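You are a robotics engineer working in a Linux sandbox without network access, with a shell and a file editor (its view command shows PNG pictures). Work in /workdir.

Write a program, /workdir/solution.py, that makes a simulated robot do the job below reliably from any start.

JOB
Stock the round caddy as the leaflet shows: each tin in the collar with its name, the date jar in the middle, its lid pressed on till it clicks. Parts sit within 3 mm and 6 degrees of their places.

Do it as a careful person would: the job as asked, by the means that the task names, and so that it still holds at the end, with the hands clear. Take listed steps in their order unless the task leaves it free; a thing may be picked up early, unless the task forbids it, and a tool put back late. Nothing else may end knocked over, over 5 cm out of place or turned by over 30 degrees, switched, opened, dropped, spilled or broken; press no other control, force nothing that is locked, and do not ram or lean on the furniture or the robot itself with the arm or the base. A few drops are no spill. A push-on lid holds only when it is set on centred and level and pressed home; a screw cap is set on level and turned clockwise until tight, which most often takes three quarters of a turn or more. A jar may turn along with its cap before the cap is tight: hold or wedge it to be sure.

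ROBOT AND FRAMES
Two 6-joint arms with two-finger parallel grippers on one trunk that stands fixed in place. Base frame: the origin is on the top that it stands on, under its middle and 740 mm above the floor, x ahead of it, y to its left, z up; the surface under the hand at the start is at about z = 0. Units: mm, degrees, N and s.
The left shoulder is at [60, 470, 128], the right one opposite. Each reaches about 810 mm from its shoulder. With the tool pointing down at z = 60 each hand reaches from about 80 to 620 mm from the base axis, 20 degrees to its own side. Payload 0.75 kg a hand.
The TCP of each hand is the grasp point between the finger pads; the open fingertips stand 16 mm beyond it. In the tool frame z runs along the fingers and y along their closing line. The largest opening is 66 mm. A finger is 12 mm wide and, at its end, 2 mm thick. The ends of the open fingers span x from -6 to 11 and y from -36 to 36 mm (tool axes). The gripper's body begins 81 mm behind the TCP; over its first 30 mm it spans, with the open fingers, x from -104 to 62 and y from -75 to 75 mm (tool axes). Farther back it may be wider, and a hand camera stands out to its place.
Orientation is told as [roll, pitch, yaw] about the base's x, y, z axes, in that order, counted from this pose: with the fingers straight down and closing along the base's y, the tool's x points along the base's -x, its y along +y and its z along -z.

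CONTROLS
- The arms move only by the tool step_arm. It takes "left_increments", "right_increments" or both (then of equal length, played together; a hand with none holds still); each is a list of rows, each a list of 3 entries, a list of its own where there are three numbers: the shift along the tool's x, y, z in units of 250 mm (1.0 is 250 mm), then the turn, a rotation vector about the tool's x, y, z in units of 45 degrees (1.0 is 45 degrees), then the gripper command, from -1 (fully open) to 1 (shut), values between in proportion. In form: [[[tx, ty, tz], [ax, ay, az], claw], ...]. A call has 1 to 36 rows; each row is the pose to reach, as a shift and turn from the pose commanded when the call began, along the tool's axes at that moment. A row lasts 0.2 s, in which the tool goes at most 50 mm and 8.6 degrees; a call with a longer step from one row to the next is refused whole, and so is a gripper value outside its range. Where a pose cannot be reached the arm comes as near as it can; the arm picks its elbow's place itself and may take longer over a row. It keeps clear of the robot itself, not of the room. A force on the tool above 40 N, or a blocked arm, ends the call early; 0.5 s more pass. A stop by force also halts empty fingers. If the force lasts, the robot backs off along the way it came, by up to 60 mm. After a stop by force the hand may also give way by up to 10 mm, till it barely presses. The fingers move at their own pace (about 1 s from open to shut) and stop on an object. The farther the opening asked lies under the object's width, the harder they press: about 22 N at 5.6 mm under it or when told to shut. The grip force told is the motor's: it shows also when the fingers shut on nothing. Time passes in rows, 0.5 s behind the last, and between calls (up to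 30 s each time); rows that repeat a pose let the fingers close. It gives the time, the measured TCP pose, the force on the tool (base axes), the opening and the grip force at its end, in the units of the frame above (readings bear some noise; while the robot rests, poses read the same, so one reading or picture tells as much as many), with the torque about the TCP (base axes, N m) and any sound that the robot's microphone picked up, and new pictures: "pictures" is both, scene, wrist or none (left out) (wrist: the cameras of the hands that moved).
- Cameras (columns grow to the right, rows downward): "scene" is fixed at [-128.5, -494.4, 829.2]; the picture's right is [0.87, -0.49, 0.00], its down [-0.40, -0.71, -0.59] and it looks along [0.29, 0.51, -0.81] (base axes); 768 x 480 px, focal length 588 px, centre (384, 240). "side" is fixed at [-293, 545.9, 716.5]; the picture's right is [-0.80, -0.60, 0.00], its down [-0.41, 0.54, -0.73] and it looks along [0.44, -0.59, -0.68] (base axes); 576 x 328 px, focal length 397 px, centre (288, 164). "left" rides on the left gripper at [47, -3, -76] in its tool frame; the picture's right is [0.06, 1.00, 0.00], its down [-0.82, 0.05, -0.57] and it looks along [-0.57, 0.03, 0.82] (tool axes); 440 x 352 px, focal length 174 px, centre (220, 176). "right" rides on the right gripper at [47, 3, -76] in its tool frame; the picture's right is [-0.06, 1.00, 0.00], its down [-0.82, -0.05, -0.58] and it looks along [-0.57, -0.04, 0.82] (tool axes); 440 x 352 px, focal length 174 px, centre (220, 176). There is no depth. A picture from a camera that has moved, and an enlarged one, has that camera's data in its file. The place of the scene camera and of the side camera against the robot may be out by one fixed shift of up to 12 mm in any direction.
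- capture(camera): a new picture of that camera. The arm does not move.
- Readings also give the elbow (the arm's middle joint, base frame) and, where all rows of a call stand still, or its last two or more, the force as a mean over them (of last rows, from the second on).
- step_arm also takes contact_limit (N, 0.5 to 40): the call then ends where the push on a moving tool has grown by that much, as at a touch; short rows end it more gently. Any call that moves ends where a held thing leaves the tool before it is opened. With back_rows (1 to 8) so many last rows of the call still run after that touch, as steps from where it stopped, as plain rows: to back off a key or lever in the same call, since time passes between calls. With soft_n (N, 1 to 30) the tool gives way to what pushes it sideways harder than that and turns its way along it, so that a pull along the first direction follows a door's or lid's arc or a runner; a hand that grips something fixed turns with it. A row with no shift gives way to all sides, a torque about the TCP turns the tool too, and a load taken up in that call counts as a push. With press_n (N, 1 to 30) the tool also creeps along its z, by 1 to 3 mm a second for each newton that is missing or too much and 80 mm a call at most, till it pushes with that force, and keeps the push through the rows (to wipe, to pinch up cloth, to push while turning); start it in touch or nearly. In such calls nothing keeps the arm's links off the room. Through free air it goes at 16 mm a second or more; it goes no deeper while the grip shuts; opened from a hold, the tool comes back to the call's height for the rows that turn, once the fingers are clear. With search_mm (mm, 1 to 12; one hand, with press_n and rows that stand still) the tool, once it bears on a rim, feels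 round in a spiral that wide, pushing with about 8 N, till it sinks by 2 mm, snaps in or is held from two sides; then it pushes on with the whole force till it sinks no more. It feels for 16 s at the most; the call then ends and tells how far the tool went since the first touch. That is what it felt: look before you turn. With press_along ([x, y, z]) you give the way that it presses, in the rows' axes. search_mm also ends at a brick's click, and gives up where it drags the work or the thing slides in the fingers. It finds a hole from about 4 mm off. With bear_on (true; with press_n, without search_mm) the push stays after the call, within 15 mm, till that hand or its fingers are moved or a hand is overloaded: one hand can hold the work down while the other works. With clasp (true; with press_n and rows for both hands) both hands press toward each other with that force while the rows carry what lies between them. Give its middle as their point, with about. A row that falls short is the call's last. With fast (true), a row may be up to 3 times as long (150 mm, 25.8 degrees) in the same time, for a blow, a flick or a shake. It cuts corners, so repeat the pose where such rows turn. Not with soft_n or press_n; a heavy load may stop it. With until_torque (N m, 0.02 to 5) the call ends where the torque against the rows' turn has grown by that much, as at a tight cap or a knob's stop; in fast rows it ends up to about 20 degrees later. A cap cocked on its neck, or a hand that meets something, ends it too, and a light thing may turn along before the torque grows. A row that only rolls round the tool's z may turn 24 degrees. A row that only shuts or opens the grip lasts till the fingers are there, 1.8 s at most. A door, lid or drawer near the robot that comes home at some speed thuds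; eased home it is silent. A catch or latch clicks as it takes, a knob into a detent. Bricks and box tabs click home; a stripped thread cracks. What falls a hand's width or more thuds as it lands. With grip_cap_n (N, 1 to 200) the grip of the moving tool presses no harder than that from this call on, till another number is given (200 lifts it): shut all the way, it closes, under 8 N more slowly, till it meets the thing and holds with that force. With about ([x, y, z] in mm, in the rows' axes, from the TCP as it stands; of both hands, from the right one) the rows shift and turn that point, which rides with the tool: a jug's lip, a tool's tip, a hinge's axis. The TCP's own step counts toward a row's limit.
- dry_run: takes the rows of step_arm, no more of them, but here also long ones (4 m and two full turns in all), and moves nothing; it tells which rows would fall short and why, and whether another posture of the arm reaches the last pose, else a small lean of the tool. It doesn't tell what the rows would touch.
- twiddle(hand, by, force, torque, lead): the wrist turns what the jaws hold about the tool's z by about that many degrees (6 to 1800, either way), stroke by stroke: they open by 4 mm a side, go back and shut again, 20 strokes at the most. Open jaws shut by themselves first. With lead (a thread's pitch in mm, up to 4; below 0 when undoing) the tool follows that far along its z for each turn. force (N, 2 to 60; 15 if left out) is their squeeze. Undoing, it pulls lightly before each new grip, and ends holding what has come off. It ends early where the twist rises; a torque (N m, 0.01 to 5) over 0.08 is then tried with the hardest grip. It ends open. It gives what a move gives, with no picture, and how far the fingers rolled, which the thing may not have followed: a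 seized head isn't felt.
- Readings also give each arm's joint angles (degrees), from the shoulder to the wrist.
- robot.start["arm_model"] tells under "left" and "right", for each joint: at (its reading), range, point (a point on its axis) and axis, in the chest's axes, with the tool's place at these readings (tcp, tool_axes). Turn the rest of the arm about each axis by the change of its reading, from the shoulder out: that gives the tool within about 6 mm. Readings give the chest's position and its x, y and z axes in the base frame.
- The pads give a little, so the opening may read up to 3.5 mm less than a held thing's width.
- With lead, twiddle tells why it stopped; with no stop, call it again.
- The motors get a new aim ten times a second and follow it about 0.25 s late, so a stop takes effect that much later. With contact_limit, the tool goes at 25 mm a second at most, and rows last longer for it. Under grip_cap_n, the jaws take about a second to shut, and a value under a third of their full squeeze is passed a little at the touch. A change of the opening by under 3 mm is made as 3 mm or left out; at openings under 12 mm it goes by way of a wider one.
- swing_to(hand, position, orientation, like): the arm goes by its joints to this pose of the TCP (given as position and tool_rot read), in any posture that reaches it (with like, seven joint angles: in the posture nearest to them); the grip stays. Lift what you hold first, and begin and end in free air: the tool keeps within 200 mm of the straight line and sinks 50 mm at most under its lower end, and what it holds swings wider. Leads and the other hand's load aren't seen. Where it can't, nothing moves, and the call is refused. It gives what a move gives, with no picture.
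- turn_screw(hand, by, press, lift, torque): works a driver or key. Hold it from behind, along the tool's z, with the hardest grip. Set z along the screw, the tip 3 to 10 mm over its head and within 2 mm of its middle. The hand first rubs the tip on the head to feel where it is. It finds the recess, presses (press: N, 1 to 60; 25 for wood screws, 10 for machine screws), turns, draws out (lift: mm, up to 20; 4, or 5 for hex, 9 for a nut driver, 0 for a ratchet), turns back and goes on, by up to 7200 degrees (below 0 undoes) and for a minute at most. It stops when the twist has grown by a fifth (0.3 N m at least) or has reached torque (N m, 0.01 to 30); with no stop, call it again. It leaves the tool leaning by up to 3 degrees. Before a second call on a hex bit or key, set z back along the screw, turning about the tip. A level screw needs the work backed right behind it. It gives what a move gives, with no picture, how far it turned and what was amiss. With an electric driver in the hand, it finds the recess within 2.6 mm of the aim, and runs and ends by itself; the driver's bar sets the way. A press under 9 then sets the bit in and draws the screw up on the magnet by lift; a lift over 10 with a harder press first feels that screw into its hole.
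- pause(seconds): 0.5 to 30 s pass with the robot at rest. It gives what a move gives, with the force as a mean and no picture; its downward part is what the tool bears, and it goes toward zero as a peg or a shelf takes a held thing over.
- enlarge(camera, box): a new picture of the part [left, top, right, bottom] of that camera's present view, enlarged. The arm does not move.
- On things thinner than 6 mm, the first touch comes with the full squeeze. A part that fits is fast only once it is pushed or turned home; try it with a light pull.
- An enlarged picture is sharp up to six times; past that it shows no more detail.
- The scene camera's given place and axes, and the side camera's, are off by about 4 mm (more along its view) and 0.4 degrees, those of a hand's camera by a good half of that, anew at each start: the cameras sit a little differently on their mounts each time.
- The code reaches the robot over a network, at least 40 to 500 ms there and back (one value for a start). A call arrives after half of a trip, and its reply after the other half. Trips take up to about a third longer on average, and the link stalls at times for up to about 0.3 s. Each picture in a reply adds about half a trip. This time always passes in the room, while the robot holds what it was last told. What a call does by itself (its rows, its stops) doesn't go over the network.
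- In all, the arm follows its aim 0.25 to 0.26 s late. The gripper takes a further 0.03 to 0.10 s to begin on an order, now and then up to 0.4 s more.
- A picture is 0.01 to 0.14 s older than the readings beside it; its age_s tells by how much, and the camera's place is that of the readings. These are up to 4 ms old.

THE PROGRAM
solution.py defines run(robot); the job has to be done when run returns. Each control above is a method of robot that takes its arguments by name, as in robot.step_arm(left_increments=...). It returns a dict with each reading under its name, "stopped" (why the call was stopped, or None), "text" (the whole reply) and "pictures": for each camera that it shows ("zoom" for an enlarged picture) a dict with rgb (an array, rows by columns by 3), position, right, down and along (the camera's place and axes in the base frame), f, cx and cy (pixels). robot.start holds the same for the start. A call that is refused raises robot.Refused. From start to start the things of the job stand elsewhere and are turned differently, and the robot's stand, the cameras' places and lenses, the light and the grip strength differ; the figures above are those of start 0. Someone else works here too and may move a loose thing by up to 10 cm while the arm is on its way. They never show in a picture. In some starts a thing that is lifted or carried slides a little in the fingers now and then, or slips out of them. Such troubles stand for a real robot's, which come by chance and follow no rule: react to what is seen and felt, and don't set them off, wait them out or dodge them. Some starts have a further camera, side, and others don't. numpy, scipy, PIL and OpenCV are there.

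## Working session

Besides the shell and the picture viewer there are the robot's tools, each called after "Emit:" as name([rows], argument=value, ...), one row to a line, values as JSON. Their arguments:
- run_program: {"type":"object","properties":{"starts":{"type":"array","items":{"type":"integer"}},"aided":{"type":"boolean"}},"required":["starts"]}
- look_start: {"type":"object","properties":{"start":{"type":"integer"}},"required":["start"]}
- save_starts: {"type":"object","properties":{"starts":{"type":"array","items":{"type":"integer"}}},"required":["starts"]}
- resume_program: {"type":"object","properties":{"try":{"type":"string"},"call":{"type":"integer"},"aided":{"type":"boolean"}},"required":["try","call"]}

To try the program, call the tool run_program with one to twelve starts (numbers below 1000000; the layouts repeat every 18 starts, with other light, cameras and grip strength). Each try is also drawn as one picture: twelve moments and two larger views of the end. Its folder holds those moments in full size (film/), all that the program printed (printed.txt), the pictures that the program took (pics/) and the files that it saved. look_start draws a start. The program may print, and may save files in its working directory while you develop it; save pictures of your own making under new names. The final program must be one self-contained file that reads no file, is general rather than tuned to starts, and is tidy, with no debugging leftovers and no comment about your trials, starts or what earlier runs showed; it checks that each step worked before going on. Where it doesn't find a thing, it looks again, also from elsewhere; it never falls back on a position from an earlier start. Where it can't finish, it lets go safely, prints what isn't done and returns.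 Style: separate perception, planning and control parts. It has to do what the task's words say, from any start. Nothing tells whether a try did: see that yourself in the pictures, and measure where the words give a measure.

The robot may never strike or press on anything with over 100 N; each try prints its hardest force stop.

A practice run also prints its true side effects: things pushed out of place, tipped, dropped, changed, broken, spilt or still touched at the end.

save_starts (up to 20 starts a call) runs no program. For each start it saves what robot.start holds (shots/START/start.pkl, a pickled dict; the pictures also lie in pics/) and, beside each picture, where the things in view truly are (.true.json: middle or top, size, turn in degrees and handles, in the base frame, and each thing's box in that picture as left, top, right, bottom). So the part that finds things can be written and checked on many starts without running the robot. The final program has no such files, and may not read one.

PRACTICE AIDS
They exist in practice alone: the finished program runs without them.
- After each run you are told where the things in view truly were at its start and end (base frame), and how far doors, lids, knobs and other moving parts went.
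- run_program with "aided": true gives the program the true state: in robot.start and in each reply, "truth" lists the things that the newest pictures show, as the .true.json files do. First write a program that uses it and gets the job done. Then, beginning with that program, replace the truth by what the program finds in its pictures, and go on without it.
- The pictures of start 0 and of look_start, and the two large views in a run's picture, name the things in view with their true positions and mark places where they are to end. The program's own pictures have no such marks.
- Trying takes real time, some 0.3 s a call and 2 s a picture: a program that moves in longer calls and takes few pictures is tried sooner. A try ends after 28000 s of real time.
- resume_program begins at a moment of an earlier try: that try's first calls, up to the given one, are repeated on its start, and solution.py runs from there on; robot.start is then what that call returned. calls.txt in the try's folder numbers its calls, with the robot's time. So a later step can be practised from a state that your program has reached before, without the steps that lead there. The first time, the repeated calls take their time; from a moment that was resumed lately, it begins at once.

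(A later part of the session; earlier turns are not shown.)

```bash
cd /workdir; cat src/30_kin.py src/32_route.py src/34_plan.py
```

```text
# ======================================================================================
# Planning: the arms' kinematics and their calibration
# ======================================================================================

def told_pose(reply, side):
    turn = Rotation.from_euler("xyz", reply[side + "_tool_rot"], degrees=True).as_matrix()
    return Pose(turn @ TOOL_DOWN, reply[side + "_position"])


class Chain:
    """One arm: waist, shoulder, elbow and a wrist whose three axes meet."""

    def __init__(self, start, side):
        model = start["arm_model"][side]
        points, joints = np.array(model["point"], float), [0, 1, 3, 4, 5, 6]
        self.shoulder = np.array(start["chest position"], float) + points[1]
        self.upper, self.fore = norm(points[3] - points[1]), norm(points[5] - points[3])
        self.hand = norm(np.array(model["tcp"]) - points[5])
        out = np.cross(model["axis"][1], UP)
        self.crook = np.arctan2((points[3] - points[1]) @ out, (points[3] - points[1])[2]) - model["at"][1] * DEG
        self.low, self.high = np.array(model["range"], float)[joints].T * DEG

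    def forward(self, q):
        waist = rot_z(q[0])
        fore = waist @ rot_y(q[1] + q[2])
        tool = fore @ rot_z(q[3]) @ rot_y(q[4]) @ rot_z(q[5])
        elbow = self.shoulder + self.upper * waist @ rot_y(q[1] + self.crook)[:, 2]
        return Pose(tool, elbow + self.fore * fore[:, 2] + self.hand * tool[:, 2])

    def stretch(self, pose):
        """The wrist's distance from the shoulder as a share of the straight arm."""
        return norm(pose.p - self.hand * pose.axis - self.shoulder) / (self.upper + self.fore)

    def inverse(self, pose):
        """Joint angles with the elbow up; a pose that is too far gives the straight arm."""
        wrist = pose.p - self.hand * pose.axis - self.shoulder
        bend = np.arccos(np.clip((wrist @ wrist - self.upper ** 2 - self.fore ** 2)
                                 / (2 * self.upper * self.fore), -1, 1))
        waist = np.arctan2(wrist[1], wrist[0])
        upper = (np.arctan2(np.hypot(wrist[0], wrist[1]), wrist[2])
                 - np.arctan2(self.fore * np.sin(bend), self.upper + self.fore * np.cos(bend)))
        m = (rot_z(waist) @ rot_y(upper + bend)).T @ pose.R
        return np.array([waist, upper - self.crook, bend + self.crook, np.arctan2(m[1, 2], m[0, 2]),
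                         np.arccos(np.clip(m[2, 2], -1, 1)), np.arctan2(m[2, 1], -m[2, 0])])

    def jacobian(self, q):
        """Turn and shift of the tool for each joint."""
        pose = self.forward(q)
        return np.array([self.forward(q + d).minus(pose) for d in 1e-5 * np.eye(6)]).T / 1e-5

    def levers(self, q):
        """How hard gravity bears on each joint, as a share of the most it can."""
        fore = np.sin(q[1] + q[2])
        tool = -self.forward(q).axis @ heading(q[0])
        return np.array([0, 0.55 * np.sin(q[1] + self.crook) + 0.45 * fore - 0.1 * tool,
                         fore - 0.25 * tool, 0, -tool, 0])


@dataclass
class Shot:
    side: str
    q: np.ndarray
    opening: float
    picture: dict


class Calibration:
    """A Kalman filter for each arm's joint offsets and camera mount, and for the caddy's place.

    Every fit of the caddy in a hand's picture tells where that camera truly is.
    """
    ARM_SPREAD = np.r_[np.array([0.7, 1, 1, 3.5, 3.5, 3.5]) * DEG, [0.25 * DEG] * 3, [2.0] * 3]
    CADDY = slice(24, 27)

    def __init__(self, chains, mounts):
        self.chains, self.mounts = chains, mounts
        self.slots = {side: slice(12 * k, 12 * k + 12) for k, side in enumerate(chains)}
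        self.state = np.zeros(27)
        self.covariance = np.diag(np.r_[self.ARM_SPREAD, self.ARM_SPREAD, 1, 1, 1] ** 2)
        self.looks = dict.fromkeys(chains, 0)

    def offsets(self, side):
        return self.state[self.slots[side]][:6]

    def mount(self, side, state=None):
        own = (self.state if state is None else state)[self.slots[side]]
        return self.mounts[side].turned(rot_vec(own[6:9])).shifted(own[9:])

    def camera(self, side, q, state=None):
        offsets = (self.state if state is None else state)[self.slots[side]][:6]
        return self.chains[side].forward(q + offsets) @ self.mount(side, state)

    def view(self, shot, from_tool=False):
        """The shot at its calibrated place, in the base's or the tool's frame, with the fingers masked."""
        tool = self.chains[shot.side].forward(shot.q + self.offsets(shot.side))
        frame = tool.inverse() if from_tool else Pose()
        view = View(shot.picture, frame @ self.camera(shot.side, shot.q))
        for side in (-1, 1):
            view.cover((frame @ tool).to_world(finger_points(side, shot.opening)))
        return view

    def caddy(self, state=None):
        x, y, yaw = (self.state if state is None else state)[self.CADDY]
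        return Pose(rot_z(yaw), (x, y, 0))

    def reset_caddy(self, pose):
        self.state[self.CADDY] = pose.p[0], pose.p[1], pose.yaw
        self.covariance[self.CADDY, :] = self.covariance[:, self.CADDY] = 0
        self.loosen_caddy(25, 8 * DEG)

    def turn_caddy(self, angle):
        self.state[self.CADDY] += 0, 0, angle

    def loosen_caddy(self, shift, turn):
        self.covariance[self.CADDY, self.CADDY] += np.diag([shift, shift, turn]) ** 2

    def update(self, misfit, noise):
        state, nudges = self.state.copy(), 1e-5 * np.eye(len(self.state))
        for _ in range(3):
            error = misfit(state)
            slopes = np.array([misfit(state + nudge) - error for nudge in nudges]).T / 1e-5
            gain = self.covariance @ slopes.T @ np.linalg.inv(slopes @ self.covariance @ slopes.T + noise)
            state = self.state - gain @ (error + slopes @ (self.state - state))
        self.state, self.covariance = state, self.covariance - gain @ slopes @ self.covariance

    def learn(self, side, q, camera, fit):
        """Takes in a fit of the caddy that was made with the camera believed at 'camera'."""
        seen = camera.inverse() @ fit.pose
        self.update(lambda state: (self.camera(side, q, state) @ seen).minus(self.caddy(state)),
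                    3 * fit.covariance + np.diag(spread(0.15, 0.15, 0.5, 0.5) ** 2))
        self.looks[side] += 1

    def learn_fingers(self, shots):
        """Takes in where one hand's shots show the middle between its fingers."""
        side, mount = shots[0].side, self.mount(shots[0].side)
        fit = refine([View(shot.picture, mount) for shot in shots], FingerGap(shots[0].opening), Pose(),
                     np.r_[[1 * DEG] * 3, 2, 3, 2], (5, 3, 2, 1.2, 0.8))
        if fit.support > 0.5:
            seen = mount.to_local(fit.pose.p)
            self.update(lambda state: self.mount(side, state).to_world(seen)[1:2], np.eye(1) * 0.25 ** 2)
        return fit

def arm_frame(chain, pose):
    """A tool pose as its arm sees it: bearing, radius, height, lean (two numbers) and spin."""
    offset = pose.p - chain.shoulder
    bearing = np.arctan2(offset[1], offset[0])
    turn = rot_z(-bearing) @ pose.R
    lean = swing(-UP, turn[:, 2])
    spin = TOOL_DOWN @ lean.T @ turn
    return np.r_[bearing, np.hypot(offset[0], offset[1]), pose.p[2], vec_of(lean)[:2],
                 np.arctan2(spin[1, 0], spin[0, 0])]


def from_arm_frame(chain, values):
    bearing, radius, height, lean_x, lean_y, spin = values
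    return Pose(rot_z(bearing) @ rot_vec([lean_x, lean_y, 0]) @ TOOL_DOWN @ rot_z(spin),
                chain.shoulder * [1, 1, 0] + radius * heading(bearing) + height * UP)

# ======================================================================================
# Planning: clearance, grasps and routes
# ======================================================================================

FARTHEST = 0.99       # of the straight arm
LOOK_BACK, NEAR_BACK = 75.0, 34.0
IMPOSSIBLE = 1000.0


class Room:
    """What is known to stand where."""

    def __init__(self, chains, calibration):
        self.calibration = calibration
        self.leaflet = None
        self.parts = {}      # name: pose
        self.seated = set()  # names of the parts that are in their places
        # The pole and the arms' feet, with the berth that the robot gives them.
        self.fixed = [Cylinder(Pose(), 48.0, 0, 110), Cylinder(Pose(p=(-25, 0, 0)), 45.0, 0, 400)]
        for chain in chains.values():
            foot = Pose(p=chain.shoulder * [1, 1, 0])
            self.fixed += [Cylinder(foot, radius, 0, high) for radius, high in ((114, 36), (104, 95), (95, 250))]

    @property
    def caddy(self):
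        return self.calibration.caddy()

    def seat(self, name, caddy=None):
        """Where the part belongs."""
        height = PLATE_TOP + (JAR_SHAPE.height - LID_SHAPE.drums[0].high if name == LID else 0)
        return Pose(p=(caddy or self.caddy).to_world(COLLARS[JAR if name == LID else name] + height * UP))

    def part_solids(self, names):
        return [solid for name in names
                for solid in SHAPES[name].solids(self.seat(name) if name in self.seated else self.parts[name])]

    def solids(self, but=None):
        """All that stands in the way, except for one part."""
        return (self.fixed + [self.leaflet] * bool(self.leaflet)
                + [Cylinder(self.caddy, PLATE_RADIUS, 0, PLATE_TOP), Cylinder(self.caddy, COLLAR_RING + 29, 0, COLLAR_TOP)]
                + self.part_solids((self.seated | set(self.parts)) - {but}))


def clearances(solids, poses, body, floor=0.0):
    """For each pose, how far the body's points stay from the solids and the floor."""
    points = np.array([pose.to_world(body) for pose in poses], np.float32)
    gaps = points[..., 2].min(1) - floor
    origins = np.array([pose.p for pose in poses])
    for solid in solids:
        near = solid.distance(origins) < 190
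        if near.any():
            gaps[near] = np.minimum(gaps[near], solid.distance(points[near]).min(1))
    return gaps


def within_reach(chain, pose):
    """The pose, leaned outward if the arm cannot get there otherwise."""
    across = unit(np.cross(pose.p - chain.shoulder, UP))
    for lean in range(46):
        leaned = pose.turned(rot_vec(across * lean * DEG))
        if chain.stretch(leaned) <= FARTHEST:
            break
    return leaned


def posture_cost(chain, pose, beyond):
    """How awkward a pose is for an arm that also has to reach the pose beyond it."""
    q = chain.inverse(pose)
    if (max(chain.stretch(pose), chain.stretch(beyond)) > FARTHEST or q[4] < 22 * DEG or abs(q[3]) > 75 * DEG
            or min((q - chain.low).min(), (chain.high - q).min()) < 9 * DEG):
        return IMPOSSIBLE
    return 25 * max(chain.stretch(pose) - 0.92, 0) + 0.3 * q[5] ** 2 + 0.5 * q[3] ** 2


def gap_cost(gaps):
    return np.where(gaps > -1, np.maximum(9 - gaps, 0) ** 2 / 8, IMPOSSIBLE)


def grasp_on(shape, tilt):
    """The tool's pose in the part's frame, tilted about the fingers' closing line."""
    return Pose(rot_y(tilt) @ TOOL_DOWN, shape.grip_height * UP)


def spun(part, spin):
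    """The round part's pose with a given turn about its axis."""
    return Pose(swing(UP, part.axis) @ rot_z(spin), part.p)


def backed(pose, distance):
    return pose.shifted(-distance * pose.axis)


def tool_for(tool, hold, place):
    """The tool's pose, turned as little as may be, that has the held part upright at a place."""
    part = tool @ hold
    return tool.turned(swing(part.axis, UP), about=part.p).shifted(place - part.p)


def open_for(shape):
    return min(shape.grip_width + 20, FULL_OPENING)


def loosened(shape):
    return shape.grip_width + 6


def best_spin(chain, solids, part, grasp, opening, way_out):
    """The cheapest (cost, spin) for the hand at this grasp of the part, and along its way out."""
    spins = np.arange(0, 360, 7.5) * DEG
    poses = [spun(part, spin) @ grasp for spin in spins]
    costs = np.array([posture_cost(chain, pose, way_out(pose, 1)) for pose in poses])
    able = np.nonzero(costs < IMPOSSIBLE)[0]
    if len(able):
        path = [way_out(poses[k], share) for k in able for share in (0, 0.33, 0.67, 1)]
        costs[able] += gap_cost(clearances(solids, path, hand_points(opening)).reshape(-1, 4).min(1))
    return costs.min(), spins[costs.argmin()]


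def best_pick(chain, solids, shape, part, grasp):
    return best_spin(chain, solids, part, grasp, open_for(shape), lambda pose, share: backed(pose, 40 * share))


def best_put(chain, solids, shape, target, grasp):
    return best_spin(chain, solids, target, grasp, loosened(shape), lambda pose, share: pose.shifted(42 * share * UP))


@dataclass
class Move:
    """One arm takes a part to a target, which is its seat or a spot to leave it for another grasp."""
    cost: float
    side: str
    grasp: Pose
    spin: float
    target: Pose
    final: bool = False


def best_move(chains, solids, shape, part, target):
    moves = [Move(IMPOSSIBLE, "", Pose(), 0, target)]
    for side, chain in chains.items():
        if max(norm((pose.p - chain.shoulder)[:2]) for pose in (part, target)) > 720:
            continue
        for tilt in (0, 10, -10, 20, -20, 30, -30, 40, -40, 50, -50):
            grasp, cost = grasp_on(shape, tilt * DEG), abs(tilt / 16) ** 2
            if cost < min(move.cost for move in moves):
                pick_cost, spin = best_pick(chain, solids, shape, part, grasp)
                if pick_cost < IMPOSSIBLE:
                    cost += pick_cost + best_put(chain, solids, shape, target, grasp)[0]
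                    moves.append(Move(cost, side, grasp, spin, target))
    return min(moves, key=lambda move: move.cost)


def plan_move(chains, room, name, bare_spots):
    """Straight to the seat if that goes well, else by way of a bare spot on the table."""
    shape, part, solids = SHAPES[name], room.parts[name], room.solids(but=name)
    best = best_move(chains, solids, shape, part, room.seat(name))
    best.final, detour = True, 5.0
    if best.cost > detour + 1:
        for spot in relay_spots(chains, solids, part, room.seat(name), bare_spots):
            move = best_move(chains, solids, shape, part, spot)
            if move.cost + detour < best.cost:
                move.cost += detour + best_move(chains, solids, shape, spot, room.seat(name)).cost
                best = min(best, move, key=lambda option: option.cost)
    return best if best.cost < IMPOSSIBLE else None


def relay_spots(chains, solids, part, seat, spots):
    """Roomy spots that both the arm nearest to the part and the arm nearest to the seat reach well."""
    if not len(spots):
        return []
    room = np.min([solid.distance(spots + 15 * UP) for solid in solids], 0)
    costs = 6 * np.maximum(85 - room, 0) + np.where(room < 42, IMPOSSIBLE * 10, 0)
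    for end in (part, seat):
        shoulder = min((chain.shoulder for chain in chains.values()), key=lambda at: norm(at - end.p))
        costs += 3 * np.maximum(np.linalg.norm((spots - shoulder)[:, :2], axis=1) - 500, 0)
        costs += 0.3 * np.linalg.norm(spots - end.p, axis=1)
    chosen = []
    while len(chosen) < 3 and costs.min() < IMPOSSIBLE * 10:
        chosen.append(Pose(p=spots[costs.argmin()]))
        costs[np.linalg.norm(spots - chosen[-1].p, axis=1) < 70] = np.inf
    return chosen


def plan_route(chain, solids, start, goal, body, margin=15.0, step_mm=24.0):
    """Poses from start to goal: straight up, across no higher than need be, and straight down."""
    ends = np.array([arm_frame(chain, start), arm_frame(chain, goal)])
    change = np.abs(ends[1] - ends[0])
    count = int(max(norm([change[0] * ends[:, 1].max(), change[1]]) / step_mm,
                    (norm(change[3:5]) + change[0] + change[5]) / (7 * DEG))) + 1
    line = np.linspace(*ends, count + 1)
    rises = np.arange(0, 200, 6.0)
    for values in line:
        poses = [within_reach(chain, from_arm_frame(chain, values).shifted(rise * UP)) for rise in rises]
        clear = clearances(solids, poses, body, BOARD_TOP) >= margin
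        values[2] += rises[clear.argmax()] if clear.any() else 40
    padded = np.pad(line[:, 2], 1, "edge")
    heights = np.max([padded[:-2], padded[1:-1], padded[2:]], 0)
    line[:, 2] = np.minimum(np.maximum.accumulate(heights), np.maximum.accumulate(heights[::-1])[::-1])
    stops = [ends[0], line[0], *line, line[-1], ends[1]]
    path = []
    for a, b in zip(stops, stops[1:]):
        path += list(np.linspace(a, b, int(abs(b[2] - a[2]) / (0.7 * step_mm)) + 2)[1:])
    path[-1:] = [path[-1] + share * (path[-2] - path[-1]) for share in (0.4, 0.12, 0)]
    return [within_reach(chain, from_arm_frame(chain, values)) for values in path]
```

```bash
cd /workdir; cat src/40_arm.py src/50_job.py dev_log.py dev_a.py show.py
```

```text
# ======================================================================================
# Control: moving a soft arm
# ======================================================================================

class Lag:
    """Learns by how much each joint stays off its command: a sag, and friction against its motion."""
    SCATTER = np.array([0.05, 0.12, 0.15, 0.12, 0.1, 0.12]) * DEG

    def __init__(self):
        # For each joint: sag, sag per gravity lever, friction, friction per gravity lever.
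        self.terms = np.array([[0, 0, 0.16, 0], [0, 1.2, 0.5, 0.8], [0, 0, 0.4, 0],
                               [0, 0, 0.08, 0], [0, 0, 0.2, 0], [0, 0, 0.14, 0]]) * DEG
        doubt = np.array([[0.1, 0, 0.04, 0], [0.5, 0.6, 0.3, 0.3], [0.3, 0.3, 0.12, 0.05],
                          [0.15, 0, 0.05, 0], [0.2, 0.2, 0.06, 0.03], [0.15, 0, 0.05, 0]]) * DEG
        self.covariance = np.array([np.diag(row ** 2) for row in doubt])

    @staticmethod
    def factors(levers, ways):
        return np.stack([np.ones(6), levers, -ways, -ways * np.abs(levers)], 1)

    def expected(self, levers, ways):
        return (self.terms * self.factors(levers, ways)).sum(1)

    def learn(self, levers, ways, lag, joints, travel):
        drift = 0.3 + 1.0 * min(travel, 1.0)
        for j in np.nonzero(joints)[0]:
            row, covariance = self.factors(levers, ways)[j], self.covariance[j]
            covariance += np.diag([1, 0, 0.1, 0]) ** 2 * (drift * self.SCATTER[j]) ** 2
            gain = covariance @ row / (row @ covariance @ row + self.SCATTER[j] ** 2)
            self.terms[j] += gain * (lag[j] - row @ self.terms[j])
            covariance -= np.outer(gain, row @ covariance)


class Arm:
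    """Drives one arm to true poses: joint offsets, sag and friction are made up for in the commands."""
    ROW_MM, ROW_TURN, MAX_ROWS = 46.0, 8.0 * DEG, 36

    def __init__(self, robot, side, chain, calibration):
        self.robot, self.side, self.chain, self.calibration = robot, side, chain, calibration
        self.lag = Lag()
        self.claw = -1.0
        self.take_in(robot.start)
        self.command = None

    def take_in(self, reply):
        self.reply = reply
        self.q = self.chain.inverse(told_pose(reply, self.side))
        self.opening = float(reply[self.side + "_gripper_width"])

    @property
    def pose(self):
        return self.chain.forward(self.q + self.calibration.offsets(self.side))

    def joints_for(self, pose):
        return self.chain.inverse(pose) - self.calibration.offsets(self.side)

    def aim(self, q, ways):
        """The command under which the joints come to q when they move these ways (0: at rest)."""
        return q - self.lag.expected(self.chain.levers(q), ways)

    def swing_to(self, pose):
        """Goes to a pose by the robot's own absolute move, which also makes the command known again."""
        self.command = self.chain.forward(self.aim(self.joints_for(pose), np.zeros(6)))
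        angles = Rotation.from_matrix(self.command.R @ TOOL_DOWN).as_euler("xyz", degrees=True)
        self.take_in(self.robot.swing_to(hand=self.side, position=self.command.p.tolist(),
                                         orientation=angles.tolist()))

    def play(self, commands, **options):
        """Plays commanded poses, one row each."""
        for first in range(0, len(commands), self.MAX_ROWS):
            batch = commands[first:first + self.MAX_ROWS]
            steps = [self.command.inverse() @ pose for pose in batch]
            rows = [[(s.p / 250).tolist(), (vec_of(s.R) / (45 * DEG)).tolist(), self.claw] for s in steps]
            self.take_in(self.robot.step_arm(**{self.side + "_increments": rows}, **options))
            self.command = batch[-1]
            if self.reply["stopped"]:
                self.command = None
                raise Trouble(f"the {self.side} arm stopped: {self.reply['stopped']}")

    def send(self, aims):
        """Plays joint commands, one row each unless they lie too far apart."""
        commands = [self.command]
        for aim in aims:
            last = commands[-1]
            step = self.chain.forward(aim).minus(last)
            count = int(max(norm(step[:3]) / self.ROW_TURN, norm(step[3:]) / self.ROW_MM)) + 1
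            commands += [last.turned(rot_vec(step[:3] * k / count)).shifted(step[3:] * k / count)
                         for k in range(1, count + 1)]
        self.play(commands[1:])

    def follow(self, path, free=True):
        """Moves through true poses, a row each, and comes to rest with no friction bearing on the joints."""
        joints = [self.q] + [self.joints_for(pose) for pose in path]
        moving = np.abs(np.array(joints) - self.q).max(0) > 0.03 * DEG
        ways, turned_at, aims = np.zeros(6), self.q.copy(), []
        for before, q in zip(joints, joints[1:]):
            ahead = moving * np.where(np.abs(q - before) > 1e-5, np.sign(q - before), ways)
            turned_at = np.where(ahead != ways, before, turned_at)
            ways = ahead
            if not aims:
                aims.append(self.aim(before, 0.9 * ways))
            aims.append(self.aim(q, ways))
        goal, driven = joints[-1], aims[-1]
        self.send(aims + [driven] * 3 + [self.aim(goal, 0 * ways)])
        if free:
            moved = (ways != 0) & (ways * (self.q - turned_at) > 0.08 * DEG)
            self.lag.learn(self.chain.levers(self.q), ways, self.q - driven, moved, np.abs(goal - joints[0]).max())

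    def move_straight(self, goal, step_mm=8.0, free=True):
        start = self.pose
        step = goal.minus(start)
        count = int(max(norm(step[3:]) / step_mm, norm(step[:3]) / (min(0.5 * step_mm, 6) * DEG))) + 1
        self.follow([start.turned(rot_vec(step[:3] * k / count)).shifted(step[3:] * k / count)
                     for k in range(1, count + 1)], free)

    def reach(self, goal, step_mm=8.0, within_mm=1.2):
        """Moves straight through free air, and again till the readings show the goal."""
        for _ in range(4):
            miss = goal.minus(self.pose)
            if norm(miss * [40, 40, 10, 1, 1, 0.5]) < within_mm:
                break
            self.move_straight(goal, step_mm)

    def set_opening(self, opening):
        claw = float(np.clip(1 - 2 * opening / FULL_OPENING, -1, 1))
        if claw != self.claw:
            self.claw = claw
            self.play([self.command] * 3)

    def shoot(self):
        """A picture from the hand's camera, with the readings that go with it."""
        self.play([self.command], pictures="wrist")
        return Shot(self.side, self.q, self.opening, self.reply["pictures"][self.side])

# ======================================================================================
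# Control: the job
# ======================================================================================

SIDES = {"left": -1, "right": 1}  # the way each arm's bearing counts toward the middle
PARKED = (-15, 230, 215)
# Inward bearing (degrees), radius and height of the hand for looking the table over.
SURVEY = [(62, 420, 215), (40, 440, 215), (15, 400, 215), (12, 290, 215), (45, 300, 215),
          (76, 290, 215), (78, 175, 215), (38, 175, 215), (-4, 175, 215)]


class Job:
    def __init__(self, robot):
        self.robot, start = robot, robot.start
        self.chains = {side: Chain(start, side) for side in SIDES}
        mounts = {side: told_pose(start, side).inverse() @ camera_pose(start["pictures"][side]) for side in SIDES}
        self.calibration = Calibration(self.chains, mounts)
        self.arms = {side: Arm(robot, side, self.chains[side], self.calibration) for side in SIDES}
        self.room = Room(self.chains, self.calibration)
        self.bare_spots = np.zeros((0, 3))
        self.busy = None

    # ---- getting about ----

    def station(self, arm, bearing, radius, height, lean_x=0, lean_y=0, spin=0):
        values = [SIDES[arm.side] * bearing * DEG, radius, height, lean_x * DEG, lean_y * DEG, spin * DEG]
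        return within_reach(arm.chain, from_arm_frame(arm.chain, values))

    def travel(self, arm, goal, but=None, load=None):
        body = hand_points(arm.opening) if load is None else np.vstack([hand_points(arm.opening), load])
        arm.follow(plan_route(arm.chain, self.room.solids(but), arm.pose, goal, body))

    def use(self, side):
        """The arm of this side, once the other one is out of its way."""
        if self.busy not in (None, side):
            self.park(self.arms[self.busy])
        self.busy = side
        return self.arms[side]

    def park(self, arm):
        self.travel(arm, self.station(arm, *PARKED))

    # ---- getting to know the table ----

    def fixed_views(self):
        names = [name for name in ("scene", "side") if name in self.robot.start["pictures"]]
        yield from (View(self.robot.start["pictures"][name]) for name in names)
        yield from (View(self.robot.capture(camera=name)["pictures"][name]) for name in names)

    def locate_caddy(self):
        for view in self.fixed_views():
            fit = find_caddy(view)
            if fit:
                return self.calibration.reset_caddy(fit.pose)
        raise Trouble("the caddy is nowhere to be seen")

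    def learn_from(self, shot, doubt_mm):
        view, caddy = self.calibration.view(shot), self.room.caddy
        if self.calibration.looks[shot.side]:
            fit = track_caddy(view, caddy, (), doubt_mm, 0, (-3, 0, 3))
        else:
            fit = track_caddy(view, caddy, (), 40, 5, np.arange(-9, 10, 3))
        if fit:
            self.calibration.learn(shot.side, shot.q, view.pose, fit)

    def calibrate(self, arm):
        """Looks at the caddy from several postures, which tells where the hand truly is."""
        bearing, away = arm_frame(arm.chain, Pose(TOOL_DOWN, self.room.caddy.p))[:2]
        bearing, way, shots = SIDES[arm.side] * bearing / DEG, SIDES[arm.side], []
        for values in ((bearing, min(away - 70, 500), 190), (bearing - 6 * way, min(away - 30, 515), 170, 0, 0, -50),
                       (bearing + 6 * way, min(away - 30, 515), 170, 0, 0, 50), (bearing, min(away - 90, 560), 165, 0, -20),
                       (bearing, min(away - 10, 470), 180, 12, 12)):
            self.travel(arm, self.station(arm, *values))
            shots.append(arm.shoot())
            self.learn_from(shots[-1], 16)
        if self.calibration.looks[arm.side] < 3:
            raise Trouble(f"the {arm.side} hand's camera does not make out the caddy")
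        return shots

    def survey(self, arm):
        shots = []
        for values in SURVEY:
            self.travel(arm, self.station(arm, *values, lean_y=8))
            shots.append(arm.shoot())
        return shots

    def get_bearings(self):
        for arm in self.arms.values():
            arm.swing_to(arm.pose.shifted(10 * UP))
            self.park(arm)
        self.locate_caddy()
        shots = []
        for side in SIDES:
            arm = self.use(side)
            shots += self.calibrate(arm)
            shots += self.survey(arm)
            self.calibration.learn_fingers(shots[-len(SURVEY):])
        views = [self.calibration.view(shot) for shot in shots]
        turns = [round(wrap(pose.yaw - self.room.caddy.yaw) / (45 * DEG)) % 8
                 for pose in (face_red_dot(view, self.room.caddy) for view in views) if pose]
        if not turns:
            raise Trouble("the caddy's red dot is nowhere to be seen")
        self.calibration.turn_caddy(np.bincount(turns).argmax() * 45 * DEG)
        self.room.leaflet = find_leaflet(views, self.room.caddy)
        self.note_parts(views, WORK_CENTRE, (360, 600))
        self.bare_spots = bare_table(views, self.room.fixed)

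    def note_parts(self, views, centre, half):
        """Takes down where the views show loose parts; gives their names."""
        loose = [name for name in LEAFLET_ORDER if name not in self.room.seated]
        taken = [Cylinder(self.room.caddy, PLATE_RADIUS, 0, 130)] + self.room.fixed
        found = find_parts(views, centre, half, loose, taken, self.room.parts)
        self.room.parts.update(found)
        return set(found)

    # ---- picking up ----

    def approach(self, name):
        """Brings the open hand before the part, as often as the part turns out to be elsewhere."""
        shape = SHAPES[name]
        for _ in range(4):
            move = plan_move(self.chains, self.room, name, self.bare_spots)
            if move is None:
                raise Trouble(f"there is no way to take the {name}")
            arm, expected = self.use(move.side), self.room.parts[name]
            arm.set_opening(open_for(shape))
            self.travel(arm, within_reach(arm.chain, backed(spun(expected, move.spin) @ move.grasp, LOOK_BACK)))
            if name not in self.note_parts([self.calibration.view(arm.shoot())], expected.p, (170, 170)):
                del self.room.parts[name]
                raise Trouble(f"the {name} is not where it was")
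            seen = self.room.parts[name]
            if norm(seen.p - expected.p) < 10 and angle_between(seen.axis, expected.axis) < 8 * DEG:
                return arm, move
        raise Trouble(f"the {name} is seen in ever new places")

    def pick_up(self, name):
        shape = SHAPES[name]
        arm, move = self.approach(name)
        for _ in range(3):
            arm.reach(backed(spun(self.room.parts[name], move.spin) @ move.grasp, NEAR_BACK), within_mm=1.6)
            found = sight([self.calibration.view(arm.shoot())], shape, [self.room.parts[name]], 5)
            if found is None:
                raise Trouble(f"the {name} is not before the fingers")
            self.room.parts[name] = stood_up(shape, found.pose)
            grasp = spun(self.room.parts[name], move.spin) @ move.grasp
            if norm(arm.pose.to_local(grasp.p)[:2] * [0.5, 1]) < 1.5:
                break
        arm.move_straight(grasp, 5, free=False)
        if norm(arm.pose.p - grasp.p) > 7:
            raise Trouble(f"the fingers do not get round the {name}")
        arm.set_opening(0)
        if abs(arm.opening + 1.5 - shape.grip_width) > 4:
            raise Trouble(f"the fingers did not shut on the {name}")
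        hold = arm.pose.inverse() @ self.room.parts.pop(name)
        arm.move_straight(within_reach(arm.chain, arm.pose.shifted(18 * UP)), 5)
        return arm, move, hold

    # ---- putting down ----

    def check_hold(self, shot, name, hold):
        found = find_in_hand(self.calibration.view(shot, from_tool=True), SHAPES[name], hold)
        if found.agreement < 0.3 or shot.opening < SHAPES[name].grip_width - 12:
            raise Trouble(f"the {name} is no longer between the fingers")
        return found.pose

    def check_caddy(self, shot, hiders):
        """The caddy's pose as this shot shows it."""
        view = self.calibration.view(shot)
        hiders = hiders + self.room.part_solids(self.room.seated)
        start = scan([view], CADDY, [self.room.caddy], level_grid(6, 1.0), 1.0, hiders)[0][1]
        fit = refine([view], CADDY, start, spread(0.4, 0.6, 3, 1.5), (2.5, 2, 1.5, 1.2, 1), hiders)
        if fit.support < 0.45 or fit.count < 30:
            raise Trouble("the caddy is not where it was")
        self.calibration.loosen_caddy(0.7, 0.2 * DEG)
        self.calibration.learn(shot.side, shot.q, view.pose, fit)
        return view.pose, fit.pose

    def line_up(self, arm, name, hold, height):
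        """Brings the held part upright and centred to this height over its seat; gives hold and seat."""
        shape = SHAPES[name]
        for _ in range(7):
            shot = arm.shoot()
            hold = self.check_hold(shot, name, hold)
            camera, caddy = self.check_caddy(shot, shape.solids(arm.pose @ hold))
            seat = self.room.seat(name, self.calibration.camera(shot.side, shot.q) @ camera.inverse() @ caddy)
            part = arm.pose @ hold
            miss = part.p - seat.p - height * UP
            if norm(miss[:2]) < 0.8 and abs(miss[2]) < 2.5 and angle_between(part.axis, UP) < 1.2 * DEG:
                break
            arm.reach(tool_for(arm.pose, hold, seat.p + height * UP), 4, 0.6)
        return hold, seat

    def put_down(self, arm, name, move, hold):
        shape, solids = SHAPES[name], self.room.solids()
        hold = self.check_hold(arm.shoot(), name, hold)
        target = self.room.seat(name) if move.final else move.target
        cost, spin = best_put(arm.chain, solids, shape, target, hold.inverse())
        depth = (LID_SHAPE.drums[0].high if name == LID else COLLAR_TOP - PLATE_TOP) if move.final else 0
        hover = spun(target.shifted((depth + 16) * UP), spin) @ hold.inverse()
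        self.travel(arm, hover, load=hold.to_world(shape.skin))
        if move.final:
            hold, target = self.line_up(arm, name, hold, depth + 6)
        else:
            hold = self.check_hold(arm.shoot(), name, hold)
            arm.reach(tool_for(arm.pose, hold, target.p + 8 * UP), 4)
        arm.move_straight(tool_for(arm.pose, hold, target.p - 2 * UP), 3, free=False)
        self.report(arm, name, hold, target)
        arm.set_opening(loosened(shape))
        arm.move_straight(within_reach(arm.chain, arm.pose.shifted(42 * UP)), 7)
        self.room.parts[name] = target
        if move.final:
            self.room.seated.add(name)
            del self.room.parts[name]

    def report(self, arm, name, hold, target):
        print(name, "down", (arm.pose @ hold).p - target.p)

    def stock(self, name):
        while name not in self.room.seated:
            arm, move, hold = self.pick_up(name)
            self.put_down(arm, name, move, hold)


# ---------------- dev only ----------------
import pickle,sys,time,traceback
np.set_printoptions(precision=1,suppress=True,linewidth=200)
SHOTS=[];EVENTS=[]
def tilt(p):return angle_between(p.axis,UP)/DEG
def _wrap(obj,name,after):
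    f=getattr(obj,name) if not isinstance(obj,dict) else obj[name]
    def g(*a,**k):
        r=f(*a,**k);after(r,*a,**k);return r
    if isinstance(obj,dict):obj[name]=g
    else:setattr(obj,name,g)
def _shot(r,arm):
    SHOTS.append(dict(side=r.side,q=r.q,opening=r.opening,picture=r.picture,cal=arm.calibration.state.copy(),truth=arm.reply.get('truth'),clock=arm.reply['clock']))
    print('      shot',len(SHOTS)-1,arm.side,'t=%.0f'%arm.reply['clock'],arm.pose.p,'open %.1f'%arm.opening)
_wrap(Arm,'shoot',_shot)
def _ev(kind,name,pose):EVENTS.append((kind,len(SHOTS)-1,name,pose.R,pose.p))
def _hand(r,view,shape,hold):
    print('        in hand %.2f'%r.agreement,r.pose.p,np.arcsin(r.pose.axis[:2])/DEG);_ev('hand',shape.height,r.pose)
_wrap(globals(),'find_in_hand',_hand)
def _plan(r,chains,room,name,spots):
    if r:print('  plan',name,r.side,'%.1f'%r.cost,'tilt %.0f'%(np.arcsin(r.grasp.axis[0])/DEG),'final' if r.final else r.target.p,'from',room.parts[name].p,'%.0f'%tilt(room.parts[name]))
_wrap(globals(),'plan_move',_plan)
def _parts(r,*a):
    print('        parts',' '.join('%s %s %.0f'%(n,p.p,tilt(p)) for n,p in r.items()))
    for n,p in r.items():_ev('part',SHAPES[n].height,p)
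_wrap(globals(),'find_parts',_parts)
def _learn(r,cal,side,q,camera,fit):
    e=fit.pose.minus(cal.caddy());print('        caddy %.2f n=%d'%(fit.support,fit.count),e[3:],e[:3]/DEG,'at',cal.caddy().p[:2],'%.1f'%(cal.caddy().yaw/DEG));_ev('caddy',0,camera.inverse()@fit.pose)
_wrap(Calibration,'learn',_learn)
def _take(r,arm,reply):
    for k in ('sound','sounds'):
        if reply.get(k):print('      SOUND',reply[k])
    if reply.get('stopped'):print('      STOP',reply['text'])
_wrap(Arm,'take_in',_take)
def _straight(r,arm,goal,step_mm=8,free=True):
    e=arm.pose.minus(goal);print('          straight',goal.p,'err',e[3:],e[:3]/DEG,'F',arm.reply[arm.side+'_force'])
_wrap(Arm,'move_straight',_straight)
def logged(main):
    def run(robot):
        out=sys.stdout;sys.stdout=open('log.txt','w',buffering=1);t0=time.process_time()
        robot=Counted(robot)
        try: main(robot)
        except Exception: traceback.print_exc(file=sys.stdout);print(traceback.format_exc()[-300:],file=out)
        print('cpu',time.process_time()-t0)
        pickle.dump(dict(start=robot.start,shots=SHOTS,events=EVENTS),open('shots.pkl','wb'))
    return run
def _fing(r,cal,shots):print('   fingers',shots[0].side,'%.2f'%r.support,r.pose.p,vec_of(r.pose.R)/DEG)
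_wrap(Calibration,'learn_fingers',_fing)
class Counted:
    def __init__(s,robot,n=0):s.__dict__.update(_r=robot,n=n)
    def __getattr__(s,k):
        v=getattr(s._r,k)
        if not callable(v) or k=='Refused':return v
        def f(*a,**kw):
            s.n+=1;r=v(*a,**kw)
            extra=[l for l in r.get('text','').split('\n') if l and not l.startswith(('left_','right_','chest','clock','truth','left joints','right joints'))]
            if extra and k!='dry_run':print('      TEXT',s.n,[e[:200] for e in extra])
            return r
        return f
def _plain(o):
    if isinstance(o,Pose):return ('Pose',o.R,o.p)
    if isinstance(o,dict):return {k:_plain(v) for k,v in o.items()}
    return o
def _rich(o):
    if isinstance(o,tuple) and len(o)==3 and isinstance(o[0],str):return Pose(o[1],o[2])
    if isinstance(o,dict):return {k:_rich(v) for k,v in o.items()}
    return o
def snapshot(job,tag):
    c=job.calibration;r=job.room
    d=dict(start0=getattr(job,'start0',job.robot.start),cal=(c.state,c.covariance,c.looks),parts=r.parts,seated=r.seated,leaf=r.leaflet and r.leaflet.pose,spots=job.bare_spots,busy=job.busy,
      arms={s:dict(terms=a.lag.terms,cov=a.lag.covariance,claw=a.claw,command=a.command,q=a.q,opening=a.opening) for s,a in job.arms.items()})
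    pickle.dump(_plain(d),open(f'snap{job.robot.n}.pkl','wb'));print('== call',job.robot.n,tag)
def restore(robot,folder,n):
    d=_rich(pickle.load(open(f'/workdir/runs/{folder}/snap{n}.pkl','rb')));robot.n=n;now=robot.start
    robot.__dict__['start']=d['start0'];job=Job(robot);c=job.calibration;r=job.room
    c.state,c.covariance,c.looks=d['cal'];r.parts=d['parts'];r.seated=d['seated'];r.leaflet=d['leaf'] and Leaflet(d['leaf']);job.bare_spots=d['spots'];job.busy=d['busy']
    for s,a in job.arms.items():
        e=d['arms'][s];a.lag.terms=e['terms'];a.lag.covariance=e['cov'];a.claw=e['claw'];a.command=e['command'];a.q=e['q'];a.opening=e['opening']
    return job
_stock=Job.stock
def _stock2(job,name):snapshot(job,name);return _stock(job,name)
Job.stock=_stock2
def main(robot):
    job=Job(robot);job.get_bearings()
    for n in LEAFLET_ORDER: job.stock(n)
    job.park(job.arms[job.busy])
run=logged(main)
# usage: show.py run shot...   draws recorded fits on shots
from sv import *
import glob
def load_run(r):
    f=(glob.glob(f'runs/{r}*/shots.pkl'))[0];d=pickle.load(open(f,'rb'));st=d['start']
    if 'arm_model' not in st or 'left' not in st['pictures']: st=d['start0']
    chains={k:Chain(st,k) for k in('left','right')}
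    mounts={k:told_pose(st,k).inverse()@camera_pose(st['pictures'][k]) for k in chains}
    return d,Calibration(chains,mounts)
def shot_of(d,cal,k):
    s=d['shots'][k];cal.state=s['cal'];return Shot(s['side'],s['q'],s['opening'],s['picture'])
BYH={46:TIN_SHAPE,66:JAR_SHAPE,35:LID_SHAPE}
def overlay(d,cal,k,scale=1.0):
    sh=shot_of(d,cal,k);v=cal.view(sh);vt=cal.view(sh,True)
    im=cv2.resize(v.rgb,None,fx=scale,fy=scale,interpolation=cv2.INTER_CUBIC).clip(0,255).astype(np.uint8)
    for kind,j,name,R,p in d['events']:
        if j!=k:continue
        P=Pose(R,p)
        px={'part':lambda:v.edge_points(BYH[name],P),'hand':lambda:vt.edge_points(BYH[name],P),'caddy':lambda:v.edge_points(CADDY,v.pose@P)}[kind]()[1]
        for q in (px+.5)*scale-.5:cv2.circle(im,(int(round(q[0])),int(round(q[1]))),0 if scale<1.5 else 1,{'part':(0,255,255),'hand':(0,255,0),'caddy':(255,0,255)}[kind],-1)
    cv2.putText(im,str(k),(4,im.shape[0]-6),0,.6,(255,255,0),1)
    return im
if __name__=='__main__':
    d,cal=load_run(sys.argv[1]);ks=[]
    for a in sys.argv[2:]: ks+=list(range(int(a.split(':')[0]),int(a.split(':')[1])+1)) if ':' in a else [int(a)]
    sc=1.0 if len(ks)>4 else 1.5
    sheet([overlay(d,cal,k,sc)[:int(290*sc)] if False else overlay(d,cal,k,sc) for k in ks],min(len(ks),4 if sc==1 else 2),'v/a.png')
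```

View /workdir/start0/pics/000_scene.png

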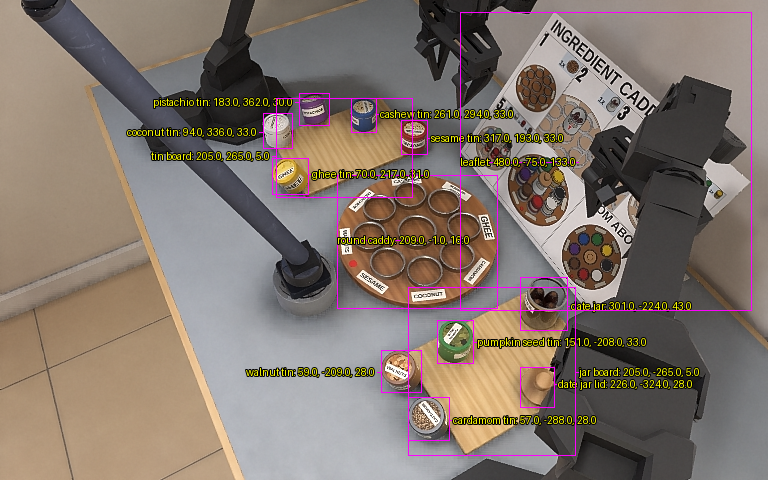

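```bash
cd /workdir; ls runs | tail -30; ls runs/010_start18; cat runs/010_start18/log.txt | grep -v "^          straight" | tail -70; cat shots/0/pics/*scene.true.json | head -60
```

```text
002_start6
003_start9
004_start17
005_start3
006_start3
007_start3
008_start18
008_start19
008_start20
008_start22
008_start23
008_start24
008_start28
008_start30
008_start32
008_start33
009_start18
010_start18
011_start18
012_start18
012_start19
012_start20
013_start18
calls.txt
film
film.png
log.txt
pics
printed.txt
shots.pkl
solution.py
        caddy 0.84 n=698 [ 0.9  0.5 -0.5] [0.1 0.2 0.1] at [210.2   1.5] 45.9
      shot 19 right t=143 [256.5 -99.2 216.1] open 66.0
      shot 20 right t=149 [ 395.6 -187.9  217.6] open 66.0
      shot 21 right t=155 [ 447.9 -365.8  213. ] open 66.0
      shot 22 right t=160 [ 344.5 -409.4  215.1] open 66.0
      shot 23 right t=165 [ 270.7 -259.7  216.2] open 66.0
      shot 24 right t=170 [ 129.7 -187.8  215. ] open 66.0
      shot 25 right t=175 [  96.5 -297.5  217.1] open 66.0
      shot 26 right t=180 [ 196.4 -363.4  215.7] open 66.0
      shot 27 right t=186 [ 233.1 -482.1  214.1] open 66.0
        parts sesame [317.  195.4   9.4] 0 cashew [262.1 295.2  11.7] 0 pumpkin seed [ 152.1 -205.2    9.7] 0 ghee [ 78.6 220.7   8.7] 23 pistachio [182.8 355.2   9.5] 23 walnut [  62.7 -211.1    5.1] 11 coconut [ 94.4 337.6  11.3] 0 cardamom [  64.1 -286.     6. ] 13 date jar [ 300.5 -222.     8.9] 0 date jar lid [ 226.6 -324.5    1.8] 0
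  plan date jar right 0.0 tilt 0 final from [ 300.5 -222.     8.9] 0
      shot 28 right t=201 [ 301.1 -221.8  140.7] open 66.0
        parts date jar [ 300.7 -223.3   11.3] 0
      shot 29 right t=205 [ 300.9 -222.2  101.6] open 66.0
      shot 30 right t=213 [ 300.  -224.    82.5] open 56.8
        in hand 0.59 [ 0.5 -1.1 61.8] [-0.8  0. ]
      shot 31 right t=219 [209.5   2.  110.6] open 56.8
        in hand 0.59 [ 0.6 -1.8 61.9] [-0.8  0.4]
        caddy 0.78 n=332 [ 0.1  0.2 -0.1] [0.1 0.  0. ] at [210.3   1.8] 0.9
      shot 32 right t=226 [208.7   1.9  99.7] open 56.8
        in hand 0.60 [ 0.1 -1.7 61.9] [-0.4  0.3]
        caddy 0.79 n=345 [-0.  -0.   0.1] [-0.  0.  0.] at [210.3   1.9] 0.9
date jar down [ 0.4 -0.  -1.4]
  plan date jar lid right 0.0 tilt 0 final from [ 226.6 -324.5    1.8] 0
      shot 33 right t=243 [ 227.3 -324.4  108.6] open 43.7
        parts pumpkin seed [ 149.1 -206.1    7.5] 0 date jar lid [ 225.8 -324.1    6.4] 0
      shot 34 right t=247 [ 225.5 -323.9   73.8] open 43.7
      shot 35 right t=255 [ 225.6 -323.6   58.2] open 24.6
        in hand 0.49 [-0.6 -1.5 30.4] [0.6 0.6]
      shot 36 right t=262 [208.6   1.  133.1] open 24.6
        in hand 0.48 [-0.7 -1.6 26.9] [7. 1.]
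        caddy 0.79 n=408 [ 0.  -0.   0.1] [0.1 0.1 0. ] at [210.4   1.9] 0.9
      shot 37 right t=272 [209.4   4.7 118.8] open 24.6
        in hand 0.50 [-0.3 -1.4 30.5] [3.  1.1]
        caddy 0.80 n=414 [ 0.1 -0.  -0. ] [0.1 0.1 0. ] at [210.2   1.9] 0.9
      shot 38 right t=277 [210.1   3.5 122.2] open 24.6
        in hand 0.52 [-2.5 -1.4 22.7] [16.9  1.6]
        caddy 0.80 n=388 [ 0.  -0.1  0. ] [0.  0.1 0. ] at [210.2   1.7] 0.9
      shot 39 right t=283 [210.7   5.8 115.5] open 24.6
        in hand 0.49 [-2.  -1.2 29.6] [6.3 1.6]
        caddy 0.80 n=427 [0.1 0.  0. ] [-0.   0.1  0. ] at [209.9   1.9] 0.8
      shot 40 right t=293 [210.2   4.2 121.7] open 24.6
        in hand 0.51 [-1.3 -1.5 31.8] [4.2 1.6]
        caddy 0.79 n=420 [ 0.1 -0.  -0. ] [-0.1  0.   0. ] at [210.1   2. ] 0.8
      shot 41 right t=302 [209.6   2.2 122.7] open 24.6
        in hand 0.51 [-1.3 -1.9 31. ] [1.1 2.1]
        caddy 0.78 n=420 [ 0.  -0.1 -0.2] [-0.  0.  0.] at [210.2   1.7] 0.8
      shot 42 right t=306 [209.6   1.3 123.1] open 24.6
        in hand 0.49 [-3.2 -1.8 25.9] [13.   2.3]
        caddy 0.80 n=395 [0.1 0.1 0.1] [ 0.  -0.1 -0. ] at [210.2   1.9] 0.8
date jar lid down [ 0.1 -0.1  4.5]
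  plan pistachio left 0.8 tilt -10 final from [182.8 355.2   9.5] 23
      shot 43 left t=336 [196.  398.9 111.6] open 66.0
        parts pistachio [183.8 351.3   8.4] 24
      shot 44 left t=340 [191.2 379.6  72.5] open 66.0
Traceback (most recent call last):
  File "solution.py", line 1518, in run
    try: main(robot)
         ~~~~^^^^^^^
  File "solution.py", line 1525, in main
    for n in LEAFLET_ORDER: job.stock(n)
                            ~~~~~~~~~^^^
  File "solution.py", line 1474, in stock
    arm, move, hold = self.pick_up(name)
                      ~~~~~~~~~~~~^^^^^^
  File "solution.py", line 1404, in pick_up
    raise Trouble(f"the fingers do not get round the {name}")
<run_path>.Trouble: the fingers do not get round the pistachio
cpu 15.946248291
{"time_s": 0.0, "things": [{"name": "round caddy", "centre": [209.0, -1.0, 16.0], "size": [276.0, 276.0, 32.0], "yaw": -89.0, "tilt": 0, "foot_top_z": [0.0, 32.0], "box": [337, 175, 497, 308]}, {"name": "walnut tin", "centre": [59.0, -209.0, 28.0], "size": [50.0, 50.0, 46.0], "yaw": -58.0, "tilt": 15, "foot_top_z": [-3.0, 59.0], "box": [381, 350, 421, 392]}, {"name": "sesame tin", "centre": [317.0, 193.0, 33.0], "size": [50.0, 50.0, 46.0], "yaw": -33.0, "tilt": 0, "foot_top_z": [10.0, 56.0], "box": [401, 120, 427, 154]}, {"name": "coconut tin", "centre": [94.0, 336.0, 33.0], "size": [50.0, 50.0, 46.0], "yaw": -124.0, "tilt": 0, "foot_top_z": [10.0, 56.0], "box": [263, 113, 292, 148]}, {"name": "cardamom tin", "centre": [57.0, -288.0, 28.0], "size": [50.0, 50.0, 46.0], "yaw": 98.0, "tilt": 14, "foot_top_z": [-1.0, 57.0], "box": [408, 397, 449, 440]}, {"name": "ghee tin", "centre": [70.0, 217.0, 31.0], "size": [50.0, 50.0, 46.0], "yaw": -13.0, "tilt": 24, "foot_top_z": [-3.0, 64.0], "box": [272, 158, 308, 194]},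 {"name": "pumpkin seed tin", "centre": [151.0, -208.0, 33.0], "size": [50.0, 50.0, 46.0], "yaw": -157.0, "tilt": 0, "foot_top_z": [10.0, 56.0], "box": [437, 320, 473, 363]}, {"name": "cashew tin", "centre": [261.0, 294.0, 33.0], "size": [50.0, 50.0, 46.0], "yaw": 72.0, "tilt": 0, "foot_top_z": [10.0, 56.0], "box": [351, 98, 376, 132]}, {"name": "pistachio tin", "centre": [183.0, 362.0, 30.0], "size": [50.0, 50.0, 46.0], "yaw": -23.0, "tilt": 22, "foot_top_z": [-4.0, 64.0], "box": [299, 93, 329, 125]}, {"name": "date jar", "centre": [301.0, -224.0, 43.0], "size": [58.0, 58.0, 66.0], "yaw": -113.0, "tilt": 0, "foot_top_z": [10.0, 76.0], "box": [520, 277, 567, 330]}, {"name": "date jar lid", "centre": [226.0, -324.0, 28.0], "size": [58.0, 58.0, 35.0], "yaw": 32.0, "tilt": 0, "foot_top_z": [10.0, 45.0], "box": [520, 367, 554, 407]}, {"name": "jar board", "centre": [205.0, -265.0, 5.0], "size": [170.0, 250.0, 10.0], "yaw": -90.0, "tilt": 0, "foot_top_z": [0.0, 10.0], "box": [408, 287, 575, 455]}, {"name": "leaflet", "centre": [480.0, -75.0, 133.0], "size": [420.0, 193.0, 265.0], "yaw": -92.0, "tilt": 0, "foot_top_z": [0.0, 265.0], "box": [460, 12, 751, 310]}, {"name": "tin board", "centre": [205.0, 265.0, 5.0], "size": [170.0, 250.0, 10.0], "yaw": -90.0, "tilt": 0, "foot_top_z": [0.0, 10.0], "box": [276, 98, 412, 197]}]}
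```

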